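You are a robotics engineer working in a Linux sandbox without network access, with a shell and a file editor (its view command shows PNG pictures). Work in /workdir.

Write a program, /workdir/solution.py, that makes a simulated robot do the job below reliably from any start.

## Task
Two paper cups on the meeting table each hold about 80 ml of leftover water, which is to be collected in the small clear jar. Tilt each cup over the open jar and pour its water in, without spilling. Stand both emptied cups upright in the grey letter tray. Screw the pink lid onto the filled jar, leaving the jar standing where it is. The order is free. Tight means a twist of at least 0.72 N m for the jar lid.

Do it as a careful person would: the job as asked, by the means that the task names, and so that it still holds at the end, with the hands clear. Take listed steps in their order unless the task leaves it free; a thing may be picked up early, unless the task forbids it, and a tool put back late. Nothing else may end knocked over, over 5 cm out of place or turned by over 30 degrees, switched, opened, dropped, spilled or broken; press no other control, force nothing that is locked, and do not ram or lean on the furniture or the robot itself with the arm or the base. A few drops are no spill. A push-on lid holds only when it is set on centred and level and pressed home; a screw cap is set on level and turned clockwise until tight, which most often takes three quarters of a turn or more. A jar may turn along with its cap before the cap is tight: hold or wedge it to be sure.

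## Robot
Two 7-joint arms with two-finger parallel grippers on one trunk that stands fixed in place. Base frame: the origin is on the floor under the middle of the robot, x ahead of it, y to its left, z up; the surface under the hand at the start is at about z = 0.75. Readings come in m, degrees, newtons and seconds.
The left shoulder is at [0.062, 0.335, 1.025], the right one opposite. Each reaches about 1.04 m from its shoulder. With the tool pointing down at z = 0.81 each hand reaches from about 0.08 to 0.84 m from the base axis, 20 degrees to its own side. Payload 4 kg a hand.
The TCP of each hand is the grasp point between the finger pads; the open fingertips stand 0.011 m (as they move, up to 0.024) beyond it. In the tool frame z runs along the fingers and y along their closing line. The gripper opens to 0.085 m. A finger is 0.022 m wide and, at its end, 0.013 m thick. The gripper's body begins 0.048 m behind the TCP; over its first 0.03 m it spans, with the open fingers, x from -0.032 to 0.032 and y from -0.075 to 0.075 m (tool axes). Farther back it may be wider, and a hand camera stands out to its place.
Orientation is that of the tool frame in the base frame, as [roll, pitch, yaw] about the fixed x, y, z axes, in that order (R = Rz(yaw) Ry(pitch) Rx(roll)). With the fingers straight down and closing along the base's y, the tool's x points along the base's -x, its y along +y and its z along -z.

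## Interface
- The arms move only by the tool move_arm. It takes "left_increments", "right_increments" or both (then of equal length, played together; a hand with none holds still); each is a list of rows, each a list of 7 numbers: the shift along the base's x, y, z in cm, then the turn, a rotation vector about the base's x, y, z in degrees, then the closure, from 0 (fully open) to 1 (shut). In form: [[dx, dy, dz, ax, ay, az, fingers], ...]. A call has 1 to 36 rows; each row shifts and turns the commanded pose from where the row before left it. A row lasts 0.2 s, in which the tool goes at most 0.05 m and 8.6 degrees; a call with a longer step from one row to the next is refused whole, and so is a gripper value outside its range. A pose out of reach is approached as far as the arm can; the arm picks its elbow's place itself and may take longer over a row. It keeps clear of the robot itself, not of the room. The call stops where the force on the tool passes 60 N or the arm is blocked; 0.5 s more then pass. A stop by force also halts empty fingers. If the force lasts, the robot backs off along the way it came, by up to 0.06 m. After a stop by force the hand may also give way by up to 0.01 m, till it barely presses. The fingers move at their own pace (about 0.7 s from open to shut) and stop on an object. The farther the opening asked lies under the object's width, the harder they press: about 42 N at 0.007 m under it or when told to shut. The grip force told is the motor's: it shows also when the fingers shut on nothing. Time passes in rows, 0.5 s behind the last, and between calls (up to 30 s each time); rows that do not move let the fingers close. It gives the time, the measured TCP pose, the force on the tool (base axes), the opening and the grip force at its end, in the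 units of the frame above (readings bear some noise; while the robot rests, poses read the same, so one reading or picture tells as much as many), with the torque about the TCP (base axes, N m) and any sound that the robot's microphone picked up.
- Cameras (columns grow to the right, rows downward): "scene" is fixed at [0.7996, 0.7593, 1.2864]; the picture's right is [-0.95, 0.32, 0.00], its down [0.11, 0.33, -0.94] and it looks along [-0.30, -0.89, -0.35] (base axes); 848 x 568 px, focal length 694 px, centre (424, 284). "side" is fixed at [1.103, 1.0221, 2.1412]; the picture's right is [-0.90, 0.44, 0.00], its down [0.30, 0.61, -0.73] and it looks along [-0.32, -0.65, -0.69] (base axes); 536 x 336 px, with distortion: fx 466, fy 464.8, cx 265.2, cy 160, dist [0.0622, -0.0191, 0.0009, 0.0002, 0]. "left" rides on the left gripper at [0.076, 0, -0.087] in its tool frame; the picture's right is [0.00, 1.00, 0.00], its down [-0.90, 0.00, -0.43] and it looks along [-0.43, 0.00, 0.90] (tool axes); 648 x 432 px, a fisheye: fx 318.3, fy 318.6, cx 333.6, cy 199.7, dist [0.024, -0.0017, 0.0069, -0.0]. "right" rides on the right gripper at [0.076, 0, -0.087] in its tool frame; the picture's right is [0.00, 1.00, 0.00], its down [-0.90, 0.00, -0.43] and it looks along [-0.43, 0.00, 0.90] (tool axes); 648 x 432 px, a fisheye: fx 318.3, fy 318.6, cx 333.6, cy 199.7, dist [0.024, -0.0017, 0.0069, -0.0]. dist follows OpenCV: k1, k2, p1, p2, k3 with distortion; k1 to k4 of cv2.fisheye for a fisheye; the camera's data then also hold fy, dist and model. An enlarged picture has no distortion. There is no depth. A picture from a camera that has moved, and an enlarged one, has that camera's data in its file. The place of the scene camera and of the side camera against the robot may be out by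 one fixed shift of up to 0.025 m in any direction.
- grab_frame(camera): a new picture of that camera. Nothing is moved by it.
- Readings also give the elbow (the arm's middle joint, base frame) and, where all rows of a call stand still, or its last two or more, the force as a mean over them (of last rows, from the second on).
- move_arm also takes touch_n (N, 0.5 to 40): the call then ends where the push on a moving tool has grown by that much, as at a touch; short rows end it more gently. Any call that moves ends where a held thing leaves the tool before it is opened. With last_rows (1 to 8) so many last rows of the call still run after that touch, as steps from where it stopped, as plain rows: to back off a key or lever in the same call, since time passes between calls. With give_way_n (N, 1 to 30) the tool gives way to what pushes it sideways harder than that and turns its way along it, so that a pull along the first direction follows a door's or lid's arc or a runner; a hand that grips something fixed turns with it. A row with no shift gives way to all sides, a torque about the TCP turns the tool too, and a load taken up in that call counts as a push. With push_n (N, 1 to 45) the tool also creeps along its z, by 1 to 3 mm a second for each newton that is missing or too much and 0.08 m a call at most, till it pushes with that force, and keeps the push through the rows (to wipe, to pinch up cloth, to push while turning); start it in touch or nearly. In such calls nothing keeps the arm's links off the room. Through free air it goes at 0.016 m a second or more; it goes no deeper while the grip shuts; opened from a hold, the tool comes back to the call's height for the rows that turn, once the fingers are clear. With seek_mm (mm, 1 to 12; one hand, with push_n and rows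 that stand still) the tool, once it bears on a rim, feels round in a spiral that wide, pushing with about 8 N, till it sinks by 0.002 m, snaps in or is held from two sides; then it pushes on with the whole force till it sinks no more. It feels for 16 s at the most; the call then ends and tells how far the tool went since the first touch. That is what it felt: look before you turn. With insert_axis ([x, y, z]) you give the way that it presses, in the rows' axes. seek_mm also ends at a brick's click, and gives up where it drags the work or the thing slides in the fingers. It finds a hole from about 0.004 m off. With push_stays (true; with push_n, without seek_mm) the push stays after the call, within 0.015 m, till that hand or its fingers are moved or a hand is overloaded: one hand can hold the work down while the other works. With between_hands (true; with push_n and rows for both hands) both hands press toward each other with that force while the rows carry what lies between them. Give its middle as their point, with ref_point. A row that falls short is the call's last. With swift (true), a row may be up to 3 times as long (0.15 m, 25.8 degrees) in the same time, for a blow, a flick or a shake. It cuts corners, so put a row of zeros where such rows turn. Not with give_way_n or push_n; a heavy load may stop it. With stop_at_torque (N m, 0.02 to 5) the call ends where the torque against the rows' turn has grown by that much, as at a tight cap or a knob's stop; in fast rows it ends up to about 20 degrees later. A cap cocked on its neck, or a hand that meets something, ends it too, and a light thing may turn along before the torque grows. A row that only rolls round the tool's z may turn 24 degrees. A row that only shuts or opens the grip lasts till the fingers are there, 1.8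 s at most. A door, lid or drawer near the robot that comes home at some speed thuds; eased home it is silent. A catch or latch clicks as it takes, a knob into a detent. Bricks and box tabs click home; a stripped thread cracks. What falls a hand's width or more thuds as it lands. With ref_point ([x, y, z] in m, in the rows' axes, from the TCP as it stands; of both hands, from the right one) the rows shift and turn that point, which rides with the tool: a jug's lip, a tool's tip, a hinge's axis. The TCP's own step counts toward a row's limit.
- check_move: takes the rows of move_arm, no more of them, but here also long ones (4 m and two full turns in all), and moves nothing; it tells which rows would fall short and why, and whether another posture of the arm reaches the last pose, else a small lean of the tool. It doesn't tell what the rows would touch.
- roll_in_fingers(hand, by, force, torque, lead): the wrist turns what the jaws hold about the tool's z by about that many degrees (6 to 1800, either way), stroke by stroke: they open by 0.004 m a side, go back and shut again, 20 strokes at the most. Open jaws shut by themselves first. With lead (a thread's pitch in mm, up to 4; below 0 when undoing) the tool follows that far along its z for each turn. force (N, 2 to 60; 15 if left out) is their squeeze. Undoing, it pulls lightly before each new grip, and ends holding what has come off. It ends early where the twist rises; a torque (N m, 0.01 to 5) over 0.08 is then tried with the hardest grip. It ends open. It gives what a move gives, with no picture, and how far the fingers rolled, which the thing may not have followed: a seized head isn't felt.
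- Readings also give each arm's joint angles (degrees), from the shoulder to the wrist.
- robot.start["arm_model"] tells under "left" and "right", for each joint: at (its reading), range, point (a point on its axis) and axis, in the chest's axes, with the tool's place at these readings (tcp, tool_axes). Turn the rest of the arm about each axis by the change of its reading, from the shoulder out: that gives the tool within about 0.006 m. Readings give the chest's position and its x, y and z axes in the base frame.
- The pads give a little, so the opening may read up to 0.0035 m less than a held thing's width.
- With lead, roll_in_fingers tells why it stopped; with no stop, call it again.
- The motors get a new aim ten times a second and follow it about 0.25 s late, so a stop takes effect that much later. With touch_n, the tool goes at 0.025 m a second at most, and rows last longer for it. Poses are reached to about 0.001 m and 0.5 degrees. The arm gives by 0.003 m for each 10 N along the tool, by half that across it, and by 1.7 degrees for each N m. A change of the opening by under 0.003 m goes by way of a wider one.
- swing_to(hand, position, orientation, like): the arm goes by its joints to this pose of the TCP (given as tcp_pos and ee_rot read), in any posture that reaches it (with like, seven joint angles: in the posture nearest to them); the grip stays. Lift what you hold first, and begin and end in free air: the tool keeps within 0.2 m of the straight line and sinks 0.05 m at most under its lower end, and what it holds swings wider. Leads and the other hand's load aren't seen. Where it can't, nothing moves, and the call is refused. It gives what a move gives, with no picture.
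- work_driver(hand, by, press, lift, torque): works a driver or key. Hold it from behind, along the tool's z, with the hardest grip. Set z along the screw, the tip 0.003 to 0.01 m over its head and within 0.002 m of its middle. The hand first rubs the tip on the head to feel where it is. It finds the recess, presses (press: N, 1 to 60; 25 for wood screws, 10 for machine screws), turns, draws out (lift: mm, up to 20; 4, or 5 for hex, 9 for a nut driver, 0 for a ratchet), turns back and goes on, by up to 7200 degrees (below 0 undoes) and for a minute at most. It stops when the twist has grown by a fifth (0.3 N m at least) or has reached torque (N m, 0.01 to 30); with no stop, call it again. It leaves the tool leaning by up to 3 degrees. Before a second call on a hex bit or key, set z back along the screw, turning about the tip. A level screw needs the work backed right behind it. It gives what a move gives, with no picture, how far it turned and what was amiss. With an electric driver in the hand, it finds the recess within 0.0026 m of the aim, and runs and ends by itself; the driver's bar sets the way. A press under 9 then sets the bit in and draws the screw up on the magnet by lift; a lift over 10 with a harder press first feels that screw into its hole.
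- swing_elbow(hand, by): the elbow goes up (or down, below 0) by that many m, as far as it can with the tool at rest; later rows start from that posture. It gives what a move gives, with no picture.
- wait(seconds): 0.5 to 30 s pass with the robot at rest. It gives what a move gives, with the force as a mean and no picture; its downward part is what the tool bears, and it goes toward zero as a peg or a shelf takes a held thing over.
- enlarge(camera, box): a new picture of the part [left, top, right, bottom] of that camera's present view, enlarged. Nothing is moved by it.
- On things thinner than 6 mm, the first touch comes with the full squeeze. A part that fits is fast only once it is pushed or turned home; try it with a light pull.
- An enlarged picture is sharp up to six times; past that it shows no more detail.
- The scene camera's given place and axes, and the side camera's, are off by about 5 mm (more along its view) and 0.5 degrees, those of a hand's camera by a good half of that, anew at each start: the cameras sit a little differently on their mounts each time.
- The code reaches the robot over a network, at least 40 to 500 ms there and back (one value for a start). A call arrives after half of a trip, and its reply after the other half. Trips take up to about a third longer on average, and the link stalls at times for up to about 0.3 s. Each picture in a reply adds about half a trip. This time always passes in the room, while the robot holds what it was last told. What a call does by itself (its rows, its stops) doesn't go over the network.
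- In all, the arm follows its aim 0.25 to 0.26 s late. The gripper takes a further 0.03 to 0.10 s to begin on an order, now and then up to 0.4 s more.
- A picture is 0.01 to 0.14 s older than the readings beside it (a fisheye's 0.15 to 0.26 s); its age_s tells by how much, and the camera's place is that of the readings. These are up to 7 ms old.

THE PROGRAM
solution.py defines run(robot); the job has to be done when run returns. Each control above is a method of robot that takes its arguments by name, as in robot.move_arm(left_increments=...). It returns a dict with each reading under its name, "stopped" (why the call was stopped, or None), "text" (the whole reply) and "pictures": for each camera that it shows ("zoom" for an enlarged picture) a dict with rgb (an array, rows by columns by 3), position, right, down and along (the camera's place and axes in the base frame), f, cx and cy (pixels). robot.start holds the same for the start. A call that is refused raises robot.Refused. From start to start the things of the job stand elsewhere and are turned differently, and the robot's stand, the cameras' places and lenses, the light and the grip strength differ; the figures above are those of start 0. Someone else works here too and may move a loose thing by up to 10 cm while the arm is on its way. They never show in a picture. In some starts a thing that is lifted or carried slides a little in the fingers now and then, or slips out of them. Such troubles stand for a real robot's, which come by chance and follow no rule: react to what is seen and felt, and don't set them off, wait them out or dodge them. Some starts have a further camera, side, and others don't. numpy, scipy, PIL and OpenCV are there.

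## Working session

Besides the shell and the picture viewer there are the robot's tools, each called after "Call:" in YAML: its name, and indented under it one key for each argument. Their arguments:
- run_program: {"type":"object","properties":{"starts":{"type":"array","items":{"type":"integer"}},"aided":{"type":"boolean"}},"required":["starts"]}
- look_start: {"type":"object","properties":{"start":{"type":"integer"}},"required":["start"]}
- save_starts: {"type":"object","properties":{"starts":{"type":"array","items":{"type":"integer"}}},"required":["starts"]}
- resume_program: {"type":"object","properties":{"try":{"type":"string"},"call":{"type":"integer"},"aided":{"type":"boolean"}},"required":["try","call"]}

Start 0 reads:
t: 0.0
left_tcp_pos: [0.4507, 0.0919, 1.1076]
left_ee_rot: [-180.0, 0.0, -180.0]
left_ft_force: [-0.5, 0.2, -0.1]
left_moment: [0.01, -0.03, -0.03]
left_finger_gap: 0.085
left_gripper_force: 0.0
left_joint angles: [17.0, 21.5, -22.5, 70.2, 8.0, 89.8, 141.9]
left_elbow: [0.2064, 0.2923, 1.4149]
right_tcp_pos: [0.4446, -0.3124, 1.0845]
right_ee_rot: [180.0, 0.0, 180.0]
right_ft_force: [0.3, 0.2, -0.1]
right_moment: [-0.04, 0.01, 0.03]
right_finger_gap: 0.085
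right_gripper_force: 0.1
right_joint angles: [-49.1, 32.6, -87.2, 86.6, 32.5, 91.4, 143.3]
right_elbow: [0.1978, -0.504, 1.3799]
chest position: [0.0001, 0.0002, 1.0248]
chest axes: [[1.0, -0.0002, 0.0], [0.0002, 1.0, 0.0], [0.0, 0.0, 1.0]]
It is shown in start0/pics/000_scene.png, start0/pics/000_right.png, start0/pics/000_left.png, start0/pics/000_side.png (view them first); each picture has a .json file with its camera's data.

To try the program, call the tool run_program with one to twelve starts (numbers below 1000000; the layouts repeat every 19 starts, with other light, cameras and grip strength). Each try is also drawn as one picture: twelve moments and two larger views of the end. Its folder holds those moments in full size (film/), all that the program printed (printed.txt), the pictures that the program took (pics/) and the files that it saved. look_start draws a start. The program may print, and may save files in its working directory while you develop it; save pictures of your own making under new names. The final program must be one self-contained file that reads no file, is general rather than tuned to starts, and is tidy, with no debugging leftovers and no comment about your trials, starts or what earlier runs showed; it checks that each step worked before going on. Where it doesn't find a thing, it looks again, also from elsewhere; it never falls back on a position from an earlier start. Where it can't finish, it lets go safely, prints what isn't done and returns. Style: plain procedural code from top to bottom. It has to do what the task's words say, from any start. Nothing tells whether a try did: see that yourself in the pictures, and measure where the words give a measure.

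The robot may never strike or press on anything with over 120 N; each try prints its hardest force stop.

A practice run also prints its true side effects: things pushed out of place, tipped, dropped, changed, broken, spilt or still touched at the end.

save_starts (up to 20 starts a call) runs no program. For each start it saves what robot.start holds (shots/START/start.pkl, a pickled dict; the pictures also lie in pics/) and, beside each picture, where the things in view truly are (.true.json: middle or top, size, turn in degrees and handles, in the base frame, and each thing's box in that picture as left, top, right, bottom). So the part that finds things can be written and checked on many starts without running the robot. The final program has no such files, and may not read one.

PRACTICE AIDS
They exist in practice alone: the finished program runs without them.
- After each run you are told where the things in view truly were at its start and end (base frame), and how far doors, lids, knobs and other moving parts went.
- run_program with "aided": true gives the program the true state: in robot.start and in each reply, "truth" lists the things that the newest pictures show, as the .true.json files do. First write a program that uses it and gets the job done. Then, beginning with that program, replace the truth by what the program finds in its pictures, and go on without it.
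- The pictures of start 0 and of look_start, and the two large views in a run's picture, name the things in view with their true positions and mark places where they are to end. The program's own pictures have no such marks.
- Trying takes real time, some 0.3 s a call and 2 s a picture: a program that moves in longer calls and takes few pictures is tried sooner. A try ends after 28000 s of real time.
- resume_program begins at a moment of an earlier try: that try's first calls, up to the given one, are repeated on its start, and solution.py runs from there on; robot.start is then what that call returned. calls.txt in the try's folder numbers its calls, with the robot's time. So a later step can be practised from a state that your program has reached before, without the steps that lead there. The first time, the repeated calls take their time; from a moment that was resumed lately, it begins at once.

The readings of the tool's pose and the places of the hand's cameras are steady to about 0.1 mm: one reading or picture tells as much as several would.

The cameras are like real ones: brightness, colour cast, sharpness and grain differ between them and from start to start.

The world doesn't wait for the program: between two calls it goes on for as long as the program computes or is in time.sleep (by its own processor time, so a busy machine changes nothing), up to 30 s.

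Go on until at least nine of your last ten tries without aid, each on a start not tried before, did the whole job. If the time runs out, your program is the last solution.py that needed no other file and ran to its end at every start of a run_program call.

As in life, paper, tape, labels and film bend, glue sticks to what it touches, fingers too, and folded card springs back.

```bash
cd /workdir; ls -laR . | head -50; nproc; free -g; python3 -c "import cv2, scipy, numpy; print(cv2.__version__, scipy.__version__, numpy.__version__)"; python3 --version; pip list 2>/dev/null
```

```text
.:
total 16
drwxr-xr-x  4 agent agent 4096 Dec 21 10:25 .
drwxr-xr-x 22 root  root  4096 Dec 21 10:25 ..
drwxr-xr-x  2 agent agent 4096 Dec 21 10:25 pics
drwxr-xr-x  3 agent agent 4096 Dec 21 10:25 start0

./pics:
total 8
drwxr-xr-x 2 agent agent 4096 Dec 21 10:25 .
drwxr-xr-x 4 agent agent 4096 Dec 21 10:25 ..

./start0:
total 12
drwxr-xr-x 3 agent agent 4096 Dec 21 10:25 .
drwxr-xr-x 4 agent agent 4096 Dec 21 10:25 ..
drwxr-xr-x 2 agent agent 4096 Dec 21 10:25 pics

./start0/pics:
total 1388
drwxr-xr-x 2 agent agent   4096 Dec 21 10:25 .
drwxr-xr-x 3 agent agent   4096 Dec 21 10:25 ..
-rw-r--r-- 1 agent agent    270 Jan  1  1970 000_left.json
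-rw-r--r-- 1 agent agent 301300 Jan  1  1970 000_left.png
-rw-r--r-- 1 agent agent    270 Jan  1  1970 000_right.json
-rw-r--r-- 1 agent agent 330507 Jan  1  1970 000_right.png
-rw-r--r-- 1 agent agent    198 Jan  1  1970 000_scene.json
-rw-r--r-- 1 agent agent 532811 Jan  1  1970 000_scene.png
-rw-r--r-- 1 agent agent    274 Jan  1  1970 000_side.json
-rw-r--r-- 1 agent agent 221962 Jan  1  1970 000_side.png
2
               total        used        free      shared  buff/cache   available
Mem:               3           0           3           0           0           3
Swap:              0           0           0
4.12.0 1.16.1 2.3.5
Python 3.13.15
```

View /workdir/start0/pics/000_scene.png

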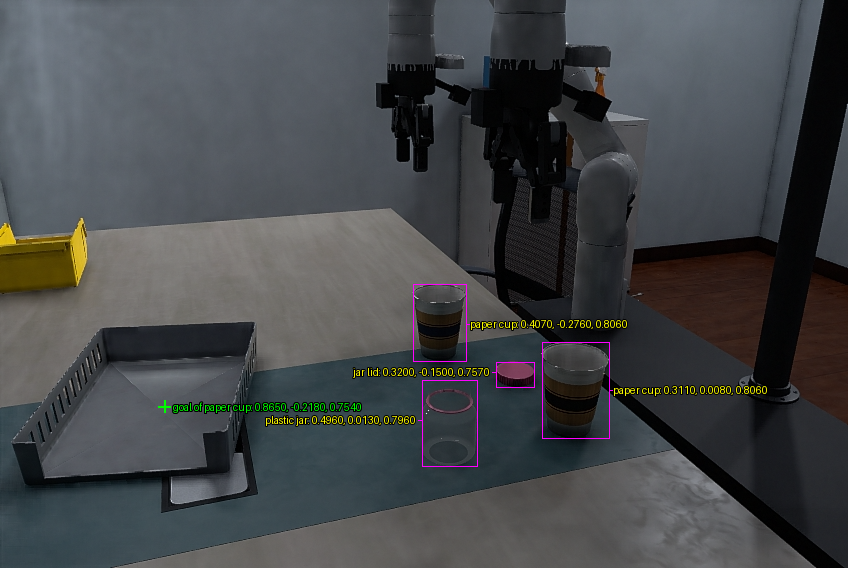

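View /workdir/start0/pics/000_right.png

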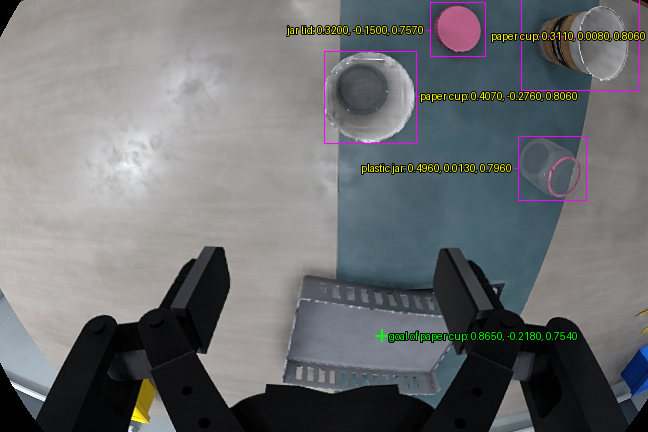

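View /workdir/start0/pics/000_left.png

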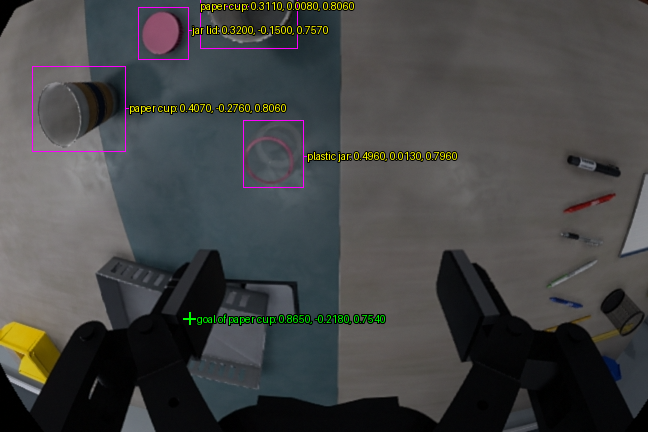

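View /workdir/start0/pics/000_side.png

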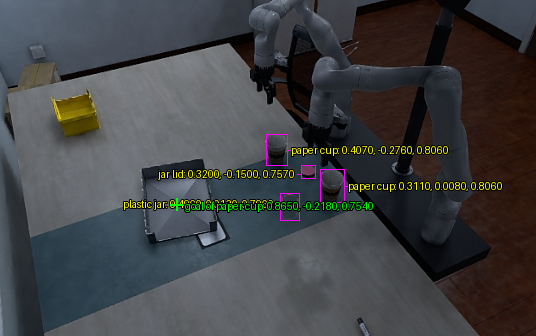

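Call:
save_starts:
  starts: [0,1,2,3,4,5,6,7,8,9,10,11,12,13,14,15,16,17,18]

```text
shots/0: start.pkl, pics/000_scene.true.json, pics/000_right.true.json, pics/000_left.true.json, pics/000_side.true.json
shots/1: start.pkl, pics/000_scene.true.json, pics/000_right.true.json, pics/000_left.true.json, pics/000_side.true.json
shots/2: start.pkl, pics/000_scene.true.json, pics/000_right.true.json, pics/000_left.true.json, pics/000_side.true.json
shots/3: start.pkl, pics/000_scene.true.json, pics/000_right.true.json, pics/000_left.true.json, pics/000_side.true.json
shots/4: start.pkl, pics/000_scene.true.json, pics/000_right.true.json, pics/000_left.true.json, pics/000_side.true.json
shots/5: start.pkl, pics/000_scene.true.json, pics/000_right.true.json, pics/000_left.true.json, pics/000_side.true.json
shots/6: start.pkl, pics/000_scene.true.json, pics/000_right.true.json, pics/000_left.true.json, pics/000_side.true.json
shots/7: start.pkl, pics/000_scene.true.json, pics/000_right.true.json, pics/000_left.true.json, pics/000_side.true.json
shots/8: start.pkl, pics/000_scene.true.json, pics/000_right.true.json, pics/000_left.true.json, pics/000_side.true.json
shots/9: start.pkl, pics/000_scene.true.json, pics/000_right.true.json, pics/000_left.true.json, pics/000_side.true.json
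shots/10: start.pkl, pics/000_scene.true.json, pics/000_right.true.json, pics/000_left.true.json, pics/000_side.true.json
shots/11: start.pkl, pics/000_scene.true.json, pics/000_right.true.json, pics/000_left.true.json, pics/000_side.true.json
shots/12: start.pkl, pics/000_scene.true.json, pics/000_right.true.json, pics/000_left.true.json, pics/000_side.true.json
shots/13: start.pkl, pics/000_scene.true.json, pics/000_right.true.json, pics/000_left.true.json, pics/000_side.true.json
shots/14: start.pkl, pics/000_scene.true.json, pics/000_right.true.json, pics/000_left.true.json, pics/000_side.true.json
shots/15: start.pkl, pics/000_scene.true.json, pics/000_right.true.json, pics/000_left.true.json, pics/000_side.true.json
shots/16: start.pkl, pics/000_scene.true.json, pics/000_right.true.json, pics/000_left.true.json, pics/000_side.true.json
shots/17: start.pkl, pics/000_scene.true.json, pics/000_right.true.json, pics/000_left.true.json, pics/000_side.true.json
shots/18: start.pkl, pics/000_scene.true.json, pics/000_right.true.json, pics/000_left.true.json, pics/000_side.true.json
```

```bash
cd /workdir; cat start0/pics/*.json; ls -R shots | head -40
```

```text
{"position": [0.3742, 0.0915, 1.1935], "right": [0.0008, 1.0, -0.0002], "down": [0.9026, -0.0006, 0.4305], "along": [0.4305, -0.0006, -0.9026], "f": 318.3, "cx": 333.6, "cy": 199.7, "fy": 318.6, "dist": [0.024, -0.0017, 0.0069, -0.0], "model": "fisheye", "age_s": 0.186}{"position": [0.3687, -0.3131, 1.1724], "right": [0.0013, 1.0, 0.0003], "down": [0.9024, -0.0014, 0.4308], "along": [0.4308, -0.0003, -0.9024], "f": 318.3, "cx": 333.6, "cy": 199.7, "fy": 318.6, "dist": [0.024, -0.0017, 0.0069, -0.0], "model": "fisheye", "age_s": 0.215}{"position": [0.7996, 0.7593, 1.2864], "right": [-0.9474, 0.3202, 0.0], "down":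 [0.1122, 0.3319, -0.9366], "along": [-0.2999, -0.8873, -0.3503], "f": 694.5, "cx": 424.0, "cy": 284.0, "age_s": 0.043}{"position": [1.103, 1.0221, 2.1412], "right": [-0.8965, 0.443, 0.0], "down": [0.3036, 0.6144, -0.7282], "along": [-0.3226, -0.6528, -0.6853], "f": 466.0, "cx": 265.2, "cy": 160.0, "fy": 464.8, "dist": [0.0622, -0.0191, 0.0009, 0.0002, 0], "model": "radial", "age_s": 0.028}shots:
0
1
10
11
12
13
14
15
16
17
18
2
3
4
5
6
7
8
9

shots/0:
pics
start.pkl

shots/0/pics:
000_left.json
000_left.png
000_left.true.json
000_right.json
000_right.png
000_right.true.json
000_scene.json
000_scene.png
000_scene.true.json
000_side.json
000_side.png
000_side.true.json

shots/1:
```

```bash
cd /workdir; cat shots/0/pics/000_scene.true.json; echo; python3 -c "
import pickle, numpy as np
s=pickle.load(open('shots/0/start.pkl','rb'))
for k,v in s.items():
    if k=='pictures':
        for c,p in v.items(): print(c,{a:(b if a!='rgb' else b.shape) for a,b in p.items()})
    else: print(k,repr(v))
"
```

```text
{"time_s": 0.0, "things": [{"name": "paper cup", "centre": [0.311, 0.008, 0.806], "size": [0.09, 0.088, 0.112], "yaw": 15.0, "tilt": 0, "foot_top_z": [0.75, 0.862], "box": [542, 342, 609, 438]}, {"name": "plastic jar", "centre": [0.496, 0.013, 0.796], "size": [0.072, 0.072, 0.093], "yaw": 171.0, "tilt": 0, "foot_top_z": [0.75, 0.843], "box": [422, 380, 477, 466]}, {"name": "letter tray", "top": [0.865, -0.218, 0.754], "size": [0.24, 0.33], "yaw": 168.0}, {"name": "paper cup", "centre": [0.407, -0.276, 0.806], "size": [0.09, 0.088, 0.112], "yaw": -12.0, "tilt": 0, "foot_top_z": [0.75, 0.862], "box": [413, 284, 466, 361]}, {"name": "jar lid", "centre": [0.32, -0.15, 0.757], "size": [0.061, 0.061, 0.015], "yaw": -90.0, "tilt": 0, "foot_top_z": [0.75, 0.765], "box": [496,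 362, 534, 387]}]}
stopped None
text 't: 0.0\nleft_tcp_pos: [0.4507, 0.0919, 1.1076]\nleft_ee_rot: [-180.0, 0.0, -180.0]\nleft_ft_force: [-0.5, 0.2, -0.1]\nleft_moment: [0.01, -0.03, -0.03]\nleft_finger_gap: 0.085\nleft_gripper_force: 0.0\nleft_joint angles: [17.0, 21.5, -22.5, 70.2, 8.0, 89.8, 141.9]\nleft_elbow: [0.2064, 0.2923, 1.4149]\nright_tcp_pos: [0.4446, -0.3124, 1.0845]\nright_ee_rot: [180.0, 0.0, 180.0]\nright_ft_force: [0.3, 0.2, -0.1]\nright_moment: [-0.04, 0.01, 0.03]\nright_finger_gap: 0.085\nright_gripper_force: 0.1\nright_joint angles: [-49.1, 32.6, -87.2, 86.6, 32.5, 91.4, 143.3]\nright_elbow: [0.1978, -0.504, 1.3799]\nchest position: [0.0001, 0.0002, 1.0248]\nchest axes: [[1.0, -0.0002, 0.0], [0.0002, 1.0, 0.0], [0.0, 0.0, 1.0]]'
t 0.0
left_tcp_pos [0.4507, 0.0919, 1.1076]
left_ee_rot [-180.0, 0.0, -180.0]
left_ft_force [-0.5, 0.2, -0.1]
left_moment [0.01, -0.03, -0.03]
left_finger_gap 0.085
left_gripper_force 0.0
left_joint angles [17.0, 21.5, -22.5, 70.2, 8.0, 89.8, 141.9]
left_elbow [0.2064, 0.2923, 1.4149]
right_tcp_pos [0.4446, -0.3124, 1.0845]
right_ee_rot [180.0, 0.0, 180.0]
right_ft_force [0.3, 0.2, -0.1]
right_moment [-0.04, 0.01, 0.03]
right_finger_gap 0.085
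right_gripper_force 0.1
right_joint angles [-49.1, 32.6, -87.2, 86.6, 32.5, 91.4, 143.3]
right_elbow [0.1978, -0.504, 1.3799]
chest position [0.0001, 0.0002, 1.0248]
chest axes [[1.0, -0.0002, 0.0], [0.0002, 1.0, 0.0], [0.0, 0.0, 1.0]]
scene {'position': array([0.7996, 0.7593, 1.2864]), 'right': array([-0.9474,  0.3202,  0.    ]), 'down': array([ 0.1122,  0.3319, -0.9366]), 'along': array([-0.2999, -0.8873, -0.3503]), 'f': 694.5, 'cx': 424.0, 'cy': 284.0, 'age_s': 0.043, 'rgb': (568, 848, 3)}
right {'position': array([ 0.3687, -0.3131,  1.1724]), 'right': array([1.3e-03, 1.0e+00, 3.0e-04]), 'down': array([ 0.9024, -0.0014,  0.4308]), 'along': array([ 4.308e-01, -3.000e-04, -9.024e-01]), 'f': 318.3, 'cx': 333.6, 'cy': 199.7, 'fy': 318.6, 'dist': array([ 0.024 , -0.0017,  0.0069, -0.    ]), 'model': 'fisheye', 'age_s': 0.215, 'rgb': (432, 648, 3)}
left {'position': array([0.3742, 0.0915, 1.1935]), 'right': array([ 8.e-04,  1.e+00, -2.e-04]), 'down': array([ 9.026e-01, -6.000e-04,  4.305e-01]), 'along': array([ 4.305e-01, -6.000e-04, -9.026e-01]), 'f': 318.3, 'cx': 333.6, 'cy': 199.7, 'fy': 318.6, 'dist': array([ 0.024 , -0.0017,  0.0069, -0.    ]), 'model': 'fisheye', 'age_s': 0.186, 'rgb': (432, 648, 3)}
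side {'position': array([1.103 , 1.0221, 2.1412]), 'right': array([-0.8965,  0.443 ,  0.    ]), 'down': array([ 0.3036,  0.6144, -0.7282]), 'along': array([-0.3226, -0.6528, -0.6853]), 'f': 466.0, 'cx': 265.2, 'cy': 160.0, 'fy': 464.8, 'dist': array([ 0.0622, -0.0191,  0.0009,  0.0002,  0.    ]), 'model': 'radial', 'age_s': 0.028, 'rgb': (336, 536, 3)}
arm_model {'left': {'at': [17.01, 21.51, -22.45, 70.16, 8.05, 89.82, 141.95], 'range': [[-175.0, 175.0], [-126.0, 126.0], [-175.0, 175.0], [2.0, 145.0], [-175.0, 175.0], [-117.0, 117.0], [-175.0, 175.0]], 'point': [[0.06, 0.33, -0.1284], [0.0616, 0.3351, 0.0], [0.1372, 0.3187, 0.1957], [0.2071, 0.2911, 0.3923], [0.3673, 0.1576, 0.3926], [0.4506, 0.0922, 0.3923], [0.4505, 0.092, 0.2248]], 'axis': [[0.0, 0.0, -1.0], [0.2926, 0.9562, 0.0], [0.3507, -0.1073, 0.9303], [0.6101, 0.7798, -0.1401], [0.7873, -0.6166, -0.0031], [0.6166, 0.7873, 0.0], [0.0, 0.0, -1.0]], 'slides': [False, False, False, False, False, False, False], 'tcp': [0.4505, 0.092, 0.0828], 'tool_axes': [[-1.0, 0.0002, 0.0], [0.0002, 1.0, 0.0], [0.0, 0.0, -1.0]]}, 'right': {'at': [-49.11, 32.58, -87.21, 86.56, 32.54, 91.36, 143.28], 'range': [[-175.0, 175.0], [-126.0, 126.0], [-175.0, 175.0], [2.0, 145.0], [-175.0, 175.0], [-117.0, 117.0], [-175.0, 175.0]], 'point': [[0.06, -0.33, -0.1284], [0.0559, -0.3335, 0.0], [0.1253, -0.4233, 0.1773], [0.1962, -0.5047, 0.358], [0.36, -0.376, 0.3665], [0.4448, -0.3125, 0.3691], [0.4447, -0.3123, 0.2016]], 'axis': [[0.0, 0.0, 1.0], [0.756, 0.6546, 0.0], [-0.3525, 0.4071, -0.8427], [-0.5141, 0.6681, 0.5378], [-0.8017, -0.5973, -0.0243], [-0.5975, 0.8019, 0.0], [-0.0004, -0.0003, 1.0]], 'slides': [False, False, False, False, False, False, False], 'tcp': [0.4448, -0.3123, 0.0596], 'tool_axes': [[-1.0, 0.0006, -0.0004], [0.0006, 1.0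, 0.0003], [0.0004, 0.0003, -1.0]]}}
```

```bash
cd /workdir; python3 -c "
import pickle, json, numpy as np, glob
for i in range(19):
    s=pickle.load(open(f'shots/{i}/start.pkl','rb'))
    print(i, s['left_tcp_pos'], s['right_tcp_pos'], s['chest position'], list(s['pictures']), s['pictures']['scene']['position'])
    seen={}
    for f in glob.glob(f'shots/{i}/pics/*.true.json'):
        t=json.load(open(f))
        t=t if isinstance(t,list) else t.get('things',t)
        for o in t:
            o=dict(o); o.pop('box',None)
            seen[json.dumps(o)]=1
    for k in sorted(seen): print('    ',k)
"
```

```text
0 [0.4507, 0.0919, 1.1076] [0.4446, -0.3124, 1.0845] [0.0001, 0.0002, 1.0248] ['scene', 'right', 'left', 'side'] [0.7996 0.7593 1.2864]
     {"name": "jar lid", "centre": [0.32, -0.15, 0.757], "size": [0.061, 0.061, 0.015], "yaw": -90.0, "tilt": 0, "foot_top_z": [0.75, 0.765]}
     {"name": "letter tray", "top": [0.865, -0.218, 0.754], "size": [0.24, 0.33], "yaw": 168.0}
     {"name": "paper cup", "centre": [0.311, 0.008, 0.806], "size": [0.09, 0.088, 0.112], "yaw": 15.0, "tilt": 0, "foot_top_z": [0.75, 0.862]}
     {"name": "paper cup", "centre": [0.407, -0.276, 0.806], "size": [0.09, 0.088, 0.112], "yaw": -12.0, "tilt": 0, "foot_top_z": [0.75, 0.862]}
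     {"name": "plastic jar", "centre": [0.496, 0.013, 0.796], "size": [0.072, 0.072, 0.093], "yaw": 171.0, "tilt": 0, "foot_top_z": [0.75, 0.843]}
1 [0.3098, 0.5752, 1.1673] [0.3562, -0.1211, 1.1519] [-0.0, -0.0001, 1.0249] ['scene', 'right', 'left', 'side'] [1.3965 1.266  1.4989]
     {"name": "jar lid", "centre": [0.57, -0.1, 0.757], "size": [0.061, 0.061, 0.015], "yaw": -90.0, "tilt": 0, "foot_top_z": [0.75, 0.765]}
     {"name": "letter tray", "top": [0.983, 0.031, 0.754], "size": [0.24, 0.33], "yaw": 105.0}
     {"name": "paper cup", "centre": [0.631, -0.433, 0.806], "size": [0.09, 0.088, 0.112], "yaw": 147.0, "tilt": 0, "foot_top_z": [0.75, 0.862]}
     {"name": "paper cup", "centre": [0.669, 0.31, 0.806], "size": [0.09, 0.088, 0.112], "yaw": -21.0, "tilt": 0, "foot_top_z": [0.75, 0.862]}
     {"name": "plastic jar", "centre": [0.695, 0.09, 0.796], "size": [0.072, 0.072, 0.093], "yaw": 178.0, "tilt": 0, "foot_top_z": [0.75, 0.843]}
2 [0.4599, -0.01, 1.1838] [0.4387, -0.3976, 1.0797] [0.0003, -0.0, 1.0249] ['scene', 'right', 'left', 'side'] [-0.0049 -1.2435  1.3338]
     {"name": "jar lid", "centre": [0.42, -0.15, 0.757], "size": [0.061, 0.061, 0.015], "yaw": -90.0, "tilt": 0, "foot_top_z": [0.75, 0.765]}
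     {"name": "letter tray", "top": [0.961, -0.074, 0.754], "size": [0.24, 0.33], "yaw": -35.0}
     {"name": "paper cup", "centre": [0.575, -0.418, 0.806], "size": [0.09, 0.088, 0.112], "yaw": -75.0, "tilt": 0, "foot_top_z": [0.75, 0.862]}
     {"name": "paper cup", "centre": [0.601, 0.062, 0.806], "size": [0.09, 0.088, 0.112], "yaw": 145.0, "tilt": 0, "foot_top_z": [0.75, 0.862]}
     {"name": "plastic jar", "centre": [0.416, -0.281, 0.796], "size": [0.072, 0.072, 0.093], "yaw": -103.0, "tilt": 0, "foot_top_z": [0.75, 0.843]}
3 [0.3728, 0.0514, 1.1691] [0.4658, -0.4197, 1.106] [0.0, -0.0001, 1.0247] ['scene', 'right', 'left', 'side'] [1.2233 1.0578 1.4226]
     {"name": "jar lid", "centre": [0.42, -0.15, 0.757], "size": [0.061, 0.061, 0.015], "yaw": -90.0, "tilt": 0, "foot_top_z": [0.75, 0.765]}
     {"name": "letter tray", "top": [0.972, -0.045, 0.754], "size": [0.24, 0.33], "yaw": -103.0}
     {"name": "paper cup", "centre": [0.534, 0.296, 0.806], "size": [0.09, 0.088, 0.112], "yaw": -99.0, "tilt": 0, "foot_top_z": [0.75, 0.862]}
     {"name": "paper cup", "centre": [0.577, -0.435, 0.806], "size": [0.09, 0.088, 0.112], "yaw": -71.0, "tilt": 0, "foot_top_z": [0.75, 0.862]}
     {"name": "plastic jar", "centre": [0.383, -0.262, 0.796], "size": [0.072, 0.072, 0.093], "yaw": -107.0, "tilt": 0, "foot_top_z": [0.75, 0.843]}
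4 [0.3724, 0.0549, 1.1341] [0.4638, -0.2838, 1.0975] [0.0001, 0.0001, 1.0247] ['scene', 'right', 'left', 'side'] [ 1.0564 -1.0472  1.2075]
     {"name": "jar lid", "centre": [0.37, -0.2, 0.757], "size": [0.061, 0.061, 0.015], "yaw": -90.0, "tilt": 0, "foot_top_z": [0.75, 0.765]}
     {"name": "letter tray", "top": [0.997, -0.143, 0.754], "size": [0.24, 0.33], "yaw": -10.0}
     {"name": "paper cup", "centre": [0.371, -0.459, 0.806], "size": [0.09, 0.088, 0.112], "yaw": -164.0, "tilt": 0, "foot_top_z": [0.75, 0.862]}
     {"name": "paper cup", "centre": [0.548, 0.105, 0.806], "size": [0.09, 0.088, 0.112], "yaw": -105.0, "tilt": 0, "foot_top_z": [0.75, 0.862]}
     {"name": "plastic jar", "centre": [0.59, -0.093, 0.796], "size": [0.072, 0.072, 0.093], "yaw": -48.0, "tilt": 0, "foot_top_z": [0.75, 0.843]}
5 [0.4492, 0.6029, 1.054] [0.3803, -0.259, 1.1164] [-0.0001, 0.0, 1.0249] ['scene', 'right', 'left', 'side'] [1.536  0.7793 1.3628]
     {"name": "letter tray", "top": [1.084, -0.12, 0.754], "size": [0.24, 0.33], "yaw": -74.0}
     {"name": "paper cup", "centre": [0.695, -0.345, 0.806], "size": [0.09, 0.088, 0.112], "yaw": -6.0, "tilt": 0, "foot_top_z": [0.75, 0.862]}
     {"name": "paper cup", "centre": [0.887, 0.24, 0.806], "size": [0.09, 0.088, 0.112], "yaw": -132.0, "tilt": 0, "foot_top_z": [0.75, 0.862]}
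     {"name": "plastic jar", "centre": [0.801, -0.172, 0.796], "size": [0.072, 0.072, 0.093], "yaw": 102.0, "tilt": 0, "foot_top_z": [0.75, 0.843]}
6 [0.3371, 0.5435, 1.16] [0.4033, -0.2207, 1.1609] [0.0, -0.0, 1.0248] ['scene', 'right', 'left', 'side'] [ 1.3308 -1.2133  1.4355]
     {"name": "letter tray", "top": [1.012, -0.191, 0.754], "size": [0.24, 0.33], "yaw": -73.0}
     {"name": "paper cup", "centre": [0.644, -0.409, 0.806], "size": [0.09, 0.088, 0.112], "yaw": -161.0, "tilt": 0, "foot_top_z": [0.75, 0.862]}
     {"name": "paper cup", "centre": [0.732, 0.199, 0.806], "size": [0.09, 0.088, 0.112], "yaw": -143.0, "tilt": 0, "foot_top_z": [0.75, 0.862]}
     {"name": "plastic jar", "centre": [0.556, 0.047, 0.796], "size": [0.072, 0.072, 0.093], "yaw": 161.0, "tilt": 0, "foot_top_z": [0.75, 0.843]}
7 [0.4357, 0.1469, 1.0846] [0.4625, -0.2857, 1.0924] [-0.0001, -0.0001, 1.0246] ['scene', 'right', 'left', 'side'] [ 0.9573 -0.8412  1.1655]
     {"name": "jar lid", "centre": [0.42, -0.15, 0.757], "size": [0.061, 0.061, 0.015], "yaw": -90.0, "tilt": 0, "foot_top_z": [0.75, 0.765]}
     {"name": "letter tray", "top": [0.821, 0.094, 0.754], "size": [0.24, 0.33], "yaw": -147.0}
     {"name": "paper cup", "centre": [0.506, -0.325, 0.806], "size": [0.09, 0.088, 0.112], "yaw": 51.0, "tilt": 0, "foot_top_z": [0.75, 0.862]}
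     {"name": "paper cup", "centre": [0.546, 0.25, 0.806], "size": [0.09, 0.088, 0.112], "yaw": 20.0, "tilt": 0, "foot_top_z": [0.75, 0.862]}
     {"name": "plastic jar", "centre": [0.524, -0.166, 0.796], "size": [0.072, 0.072, 0.093], "yaw": -159.0, "tilt": 0, "foot_top_z": [0.75, 0.843]}
8 [0.4597, -0.0026, 1.1399] [0.4542, -0.3948, 1.0909] [-0.0001, -0.0001, 1.0248] ['scene', 'right', 'left', 'side'] [1.1699 1.1131 1.3424]
     {"name": "jar lid", "centre": [0.37, -0.2, 0.757], "size": [0.061, 0.061, 0.015], "yaw": -90.0, "tilt": 0, "foot_top_z": [0.75, 0.765]}
     {"name": "letter tray", "top": [0.907, -0.326, 0.754], "size": [0.24, 0.33], "yaw": -146.0}
     {"name": "paper cup", "centre": [0.411, -0.474, 0.806], "size": [0.09, 0.088, 0.112], "yaw": -165.0, "tilt": 0, "foot_top_z": [0.75, 0.862]}
     {"name": "paper cup", "centre": [0.604, 0.142, 0.806], "size": [0.09, 0.088, 0.112], "yaw": -137.0, "tilt": 0, "foot_top_z": [0.75, 0.862]}
     {"name": "plastic jar", "centre": [0.466, -0.259, 0.796], "size": [0.072, 0.072, 0.093], "yaw": -59.0, "tilt": 0, "foot_top_z": [0.75, 0.843]}
9 [0.4208, 0.1854, 1.1249] [0.3562, -0.1212, 1.152] [-0.0001, -0.0002, 1.025] ['scene', 'right', 'left', 'side'] [1.0996 0.8542 1.3354]
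     {"name": "jar lid", "centre": [0.57, -0.1, 0.757], "size": [0.061, 0.061, 0.015], "yaw": -90.0, "tilt": 0, "foot_top_z": [0.75, 0.765]}
     {"name": "letter tray", "top": [0.987, -0.087, 0.754], "size": [0.24, 0.33], "yaw": -78.0}
     {"name": "paper cup", "centre": [0.625, 0.376, 0.806], "size": [0.09, 0.088, 0.112], "yaw": -168.0, "tilt": 0, "foot_top_z": [0.75, 0.862]}
     {"name": "paper cup", "centre": [0.657, -0.313, 0.806], "size": [0.09, 0.088, 0.112], "yaw": -122.0, "tilt": 0, "foot_top_z": [0.75, 0.862]}
     {"name": "plastic jar", "centre": [0.67, 0.054, 0.796], "size": [0.072, 0.072, 0.093], "yaw": -9.0, "tilt": 0, "foot_top_z": [0.75, 0.843]}
10 [0.4558, 0.062, 1.1122] [0.383, -0.2548, 1.1817] [-0.0001, 0.0, 1.0247] ['scene', 'right', 'left', 'side'] [ 1.4055 -0.5887  1.3832]
     {"name": "jar lid", "centre": [0.42, -0.15, 0.757], "size": [0.061, 0.061, 0.015], "yaw": -90.0, "tilt": 0, "foot_top_z": [0.75, 0.765]}
     {"name": "letter tray", "top": [0.855, -0.271, 0.754], "size": [0.24, 0.33], "yaw": -109.0}
     {"name": "paper cup", "centre": [0.558, -0.457, 0.806], "size": [0.09, 0.088, 0.112], "yaw": 162.0, "tilt": 0, "foot_top_z": [0.75, 0.862]}
     {"name": "paper cup", "centre": [0.619, 0.263, 0.806], "size": [0.09, 0.088, 0.112], "yaw": 141.0, "tilt": 0, "foot_top_z": [0.75, 0.862]}
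     {"name": "plastic jar", "centre": [0.619, -0.099, 0.796], "size": [0.072, 0.072, 0.093], "yaw": 0.0, "tilt": 0, "foot_top_z": [0.75, 0.843]}
11 [0.423, 0.181, 1.0967] [0.4137, -0.2007, 1.0951] [0.0, 0.0, 1.0248] ['scene', 'right', 'left', 'side'] [1.1804 1.0605 1.4715]
     {"name": "jar lid", "centre": [0.62, -0.05, 0.757], "size": [0.061, 0.061, 0.015], "yaw": -90.0, "tilt": 0, "foot_top_z": [0.75, 0.765]}
     {"name": "letter tray", "top": [1.034, 0.148, 0.754], "size": [0.24, 0.33], "yaw": 69.0}
     {"name": "paper cup", "centre": [0.675, 0.185, 0.806], "size": [0.09, 0.088, 0.112], "yaw": 55.0, "tilt": 0, "foot_top_z": [0.75, 0.862]}
     {"name": "paper cup", "centre": [0.787, -0.311, 0.806], "size": [0.09, 0.088, 0.112], "yaw": 137.0, "tilt": 0, "foot_top_z": [0.75, 0.862]}
     {"name": "plastic jar", "centre": [0.65, -0.176, 0.796], "size": [0.072, 0.072, 0.093], "yaw": -91.0, "tilt": 0, "foot_top_z": [0.75, 0.843]}
12 [0.3234, 0.5587, 1.1108] [0.4245, -0.1767, 1.1057] [-0.0002, -0.0, 1.0248] ['scene', 'right', 'left', 'side'] [1.2632 0.9301 1.3907]
     {"name": "jar lid", "centre": [0.57, -0.1, 0.757], "size": [0.061, 0.061, 0.015], "yaw": -90.0, "tilt": 0, "foot_top_z": [0.75, 0.765]}
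     {"name": "letter tray", "top": [0.985, -0.072, 0.754], "size": [0.24, 0.33], "yaw": -107.0}
     {"name": "paper cup", "centre": [0.747, 0.293, 0.806], "size": [0.09, 0.088, 0.112], "yaw": 41.0, "tilt": 0, "foot_top_z": [0.75, 0.862]}
     {"name": "paper cup", "centre": [0.774, -0.319, 0.806], "size": [0.09, 0.088, 0.112], "yaw": -36.0, "tilt": 0, "foot_top_z": [0.75, 0.862]}
     {"name": "plastic jar", "centre": [0.674, 0.0, 0.796], "size": [0.072, 0.072, 0.093], "yaw": -156.0, "tilt": 0, "foot_top_z": [0.75, 0.843]}
13 [0.4186, 0.1899, 1.0857] [0.4251, -0.176, 1.1014] [-0.0, 0.0001, 1.0248] ['scene', 'right', 'left', 'side'] [0.9753 0.82   1.1491]
     {"name": "jar lid", "centre": [0.62, -0.05, 0.757], "size": [0.061, 0.061, 0.015], "yaw": -90.0, "tilt": 0, "foot_top_z": [0.75, 0.765]}
     {"name": "letter tray", "top": [0.912, -0.177, 0.754], "size": [0.24, 0.33], "yaw": 78.0}
     {"name": "paper cup", "centre": [0.605, 0.272, 0.806], "size": [0.09, 0.088, 0.112], "yaw": -143.0, "tilt": 0, "foot_top_z": [0.75, 0.862]}
     {"name": "paper cup", "centre": [0.789, -0.401, 0.806], "size": [0.09, 0.088, 0.112], "yaw": 98.0, "tilt": 0, "foot_top_z": [0.75, 0.862]}
     {"name": "plastic jar", "centre": [0.763, 0.092, 0.796], "size": [0.072, 0.072, 0.093], "yaw": 32.0, "tilt": 0, "foot_top_z": [0.75, 0.843]}
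14 [0.3619, 0.1024, 1.1391] [0.3943, -0.2366, 1.1716] [-0.0001, -0.0, 1.0246] ['scene', 'right', 'left', 'side'] [0.1623 0.704  1.3381]
     {"name": "letter tray", "top": [0.972, 0.029, 0.754], "size": [0.24, 0.33], "yaw": -179.0}
     {"name": "paper cup", "centre": [0.615, -0.402, 0.806], "size": [0.09, 0.088, 0.112], "yaw": -34.0, "tilt": 0, "foot_top_z": [0.75, 0.862]}
     {"name": "paper cup", "centre": [0.684, 0.421, 0.806], "size": [0.09, 0.088, 0.112], "yaw": 45.0, "tilt": 0, "foot_top_z": [0.75, 0.862]}
     {"name": "plastic jar", "centre": [0.782, -0.081, 0.796], "size": [0.072, 0.072, 0.093], "yaw": -163.0, "tilt": 0, "foot_top_z": [0.75, 0.843]}
15 [0.4449, 0.4697, 1.1093] [0.3763, 0.0036, 1.0543] [0.0002, 0.0001, 1.0249] ['scene', 'right', 'left', 'side'] [1.2864 0.0298 1.3006]
     {"name": "jar lid", "centre": [0.438, 0.438, 0.757], "size": [0.061, 0.061, 0.015], "yaw": -45.0, "tilt": 0, "foot_top_z": [0.75, 0.765]}
     {"name": "letter tray", "top": [0.585, 0.866, 0.754], "size": [0.24, 0.33], "yaw": -162.0}
     {"name": "paper cup", "centre": [0.262, 0.533, 0.806], "size": [0.09, 0.088, 0.112], "yaw": -123.0, "tilt": 0, "foot_top_z": [0.75, 0.862]}
     {"name": "paper cup", "centre": [0.81, 0.326, 0.806], "size": [0.09, 0.088, 0.112], "yaw": -16.0, "tilt": 0, "foot_top_z": [0.75, 0.862]}
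     {"name": "plastic jar", "centre": [0.543, 0.362, 0.796], "size": [0.072, 0.072, 0.093], "yaw": -60.0, "tilt": 0, "foot_top_z": [0.75, 0.843]}
16 [0.3936, 0.5115, 1.1692] [0.3752, 0.0271, 1.0818] [-0.0001, 0.0001, 1.025] ['scene', 'right', 'left', 'side'] [1.1443 1.0025 1.1383]
     {"name": "jar lid", "centre": [0.438, 0.438, 0.757], "size": [0.061, 0.061, 0.015], "yaw": -45.0, "tilt": 0, "foot_top_z": [0.75, 0.765]}
     {"name": "letter tray", "top": [0.611, 0.583, 0.754], "size": [0.24, 0.33], "yaw": 51.0}
     {"name": "paper cup", "centre": [0.378, 0.82, 0.806], "size": [0.09, 0.088, 0.112], "yaw": -28.0, "tilt": 0, "foot_top_z": [0.75, 0.862]}
     {"name": "paper cup", "centre": [0.835, 0.329, 0.806], "size": [0.09, 0.088, 0.112], "yaw": 91.0, "tilt": 0, "foot_top_z": [0.75, 0.862]}
     {"name": "plastic jar", "centre": [0.512, 0.324, 0.796], "size": [0.072, 0.072, 0.093], "yaw": -26.0, "tilt": 0, "foot_top_z": [0.75, 0.843]}
17 [0.5399, 0.0593, 1.0952] [0.4678, -0.3632, 1.0804] [0.0001, 0.0, 1.0248] ['scene', 'right', 'left', 'side'] [ 0.1014 -0.9436  1.3132]
     {"name": "jar lid", "centre": [0.42, -0.15, 0.757], "size": [0.061, 0.061, 0.015], "yaw": -90.0, "tilt": 0, "foot_top_z": [0.75, 0.765]}
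     {"name": "letter tray", "top": [0.976, -0.093, 0.754], "size": [0.24, 0.33], "yaw": -145.0}
     {"name": "paper cup", "centre": [0.35, 0.214, 0.806], "size": [0.09, 0.088, 0.112], "yaw": -73.0, "tilt": 0, "foot_top_z": [0.75, 0.862]}
     {"name": "paper cup", "centre": [0.468, -0.391, 0.806], "size": [0.09, 0.088, 0.112], "yaw": -110.0, "tilt": 0, "foot_top_z": [0.75, 0.862]}
     {"name": "plastic jar", "centre": [0.522, -0.273, 0.796], "size": [0.072, 0.072, 0.093], "yaw": -8.0, "tilt": 0, "foot_top_z": [0.75, 0.843]}
18 [0.4276, 0.169, 1.1358] [0.3445, -0.1513, 1.171] [0.0001, 0.0001, 1.0247] ['scene', 'right', 'left', 'side'] [0.8067 0.7212 1.2394]
     {"name": "jar lid", "centre": [0.42, -0.15, 0.757], "size": [0.061, 0.061, 0.015], "yaw": -90.0, "tilt": 0, "foot_top_z": [0.75, 0.765]}
     {"name": "letter tray", "top": [0.834, 0.028, 0.754], "size": [0.24, 0.33], "yaw": 114.0}
     {"name": "paper cup", "centre": [0.384, 0.012, 0.806], "size": [0.09, 0.088, 0.112], "yaw": 64.0, "tilt": 0, "foot_top_z": [0.75, 0.862]}
     {"name": "paper cup", "centre": [0.591, -0.41, 0.806], "size": [0.09, 0.088, 0.112], "yaw": -60.0, "tilt": 0, "foot_top_z": [0.75, 0.862]}
     {"name": "plastic jar", "centre": [0.503, 0.018, 0.796], "size": [0.072, 0.072, 0.093], "yaw": 93.0, "tilt": 0, "foot_top_z": [0.75, 0.843]}
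```

```bash
cd /workdir; mkdir -p v; cat > mont.py <<'E'
import sys, cv2, numpy as np
def mont(files, out, cols, w=None, labels=None):
    ims=[cv2.imread(f) if isinstance(f,str) else f for f in files]
    if w: ims=[cv2.resize(i,(w,int(i.shape[0]*w/i.shape[1])),interpolation=cv2.INTER_AREA if w<i.shape[1] else cv2.INTER_CUBIC) for i in ims]
    H=max(i.shape[0] for i in ims); W=max(i.shape[1] for i in ims)
    rows=(len(ims)+cols-1)//cols
    M=np.zeros((rows*H,cols*W,3),np.uint8)
    for k,i in enumerate(ims):
        i=i.copy()
        lab=labels[k] if labels else (files[k][-28:] if isinstance(files[k],str) else str(k))
        cv2.putText(i,str(lab),(4,14),cv2.FONT_HERSHEY_SIMPLEX,0.45,(0,255,255),1)
        M[k//cols*H:k//cols*H+i.shape[0],k%cols*W:k%cols*W+i.shape[1]]=i
    cv2.imwrite(out,M)
if __name__=='__main__':
    mont(sys.argv[4:],sys.argv[1],int(sys.argv[2]),int(sys.argv[3]) or None)
E
python3 mont.py v/a.png 3 640 shots/{1,2,3,4,5,6,7,8,9}/pics/000_scene.png; python3 mont.py v/b.png 3 640 shots/{10,11,12,13,14,15,16,17,18}/pics/000_scene.png
```

```text
(no output)
```

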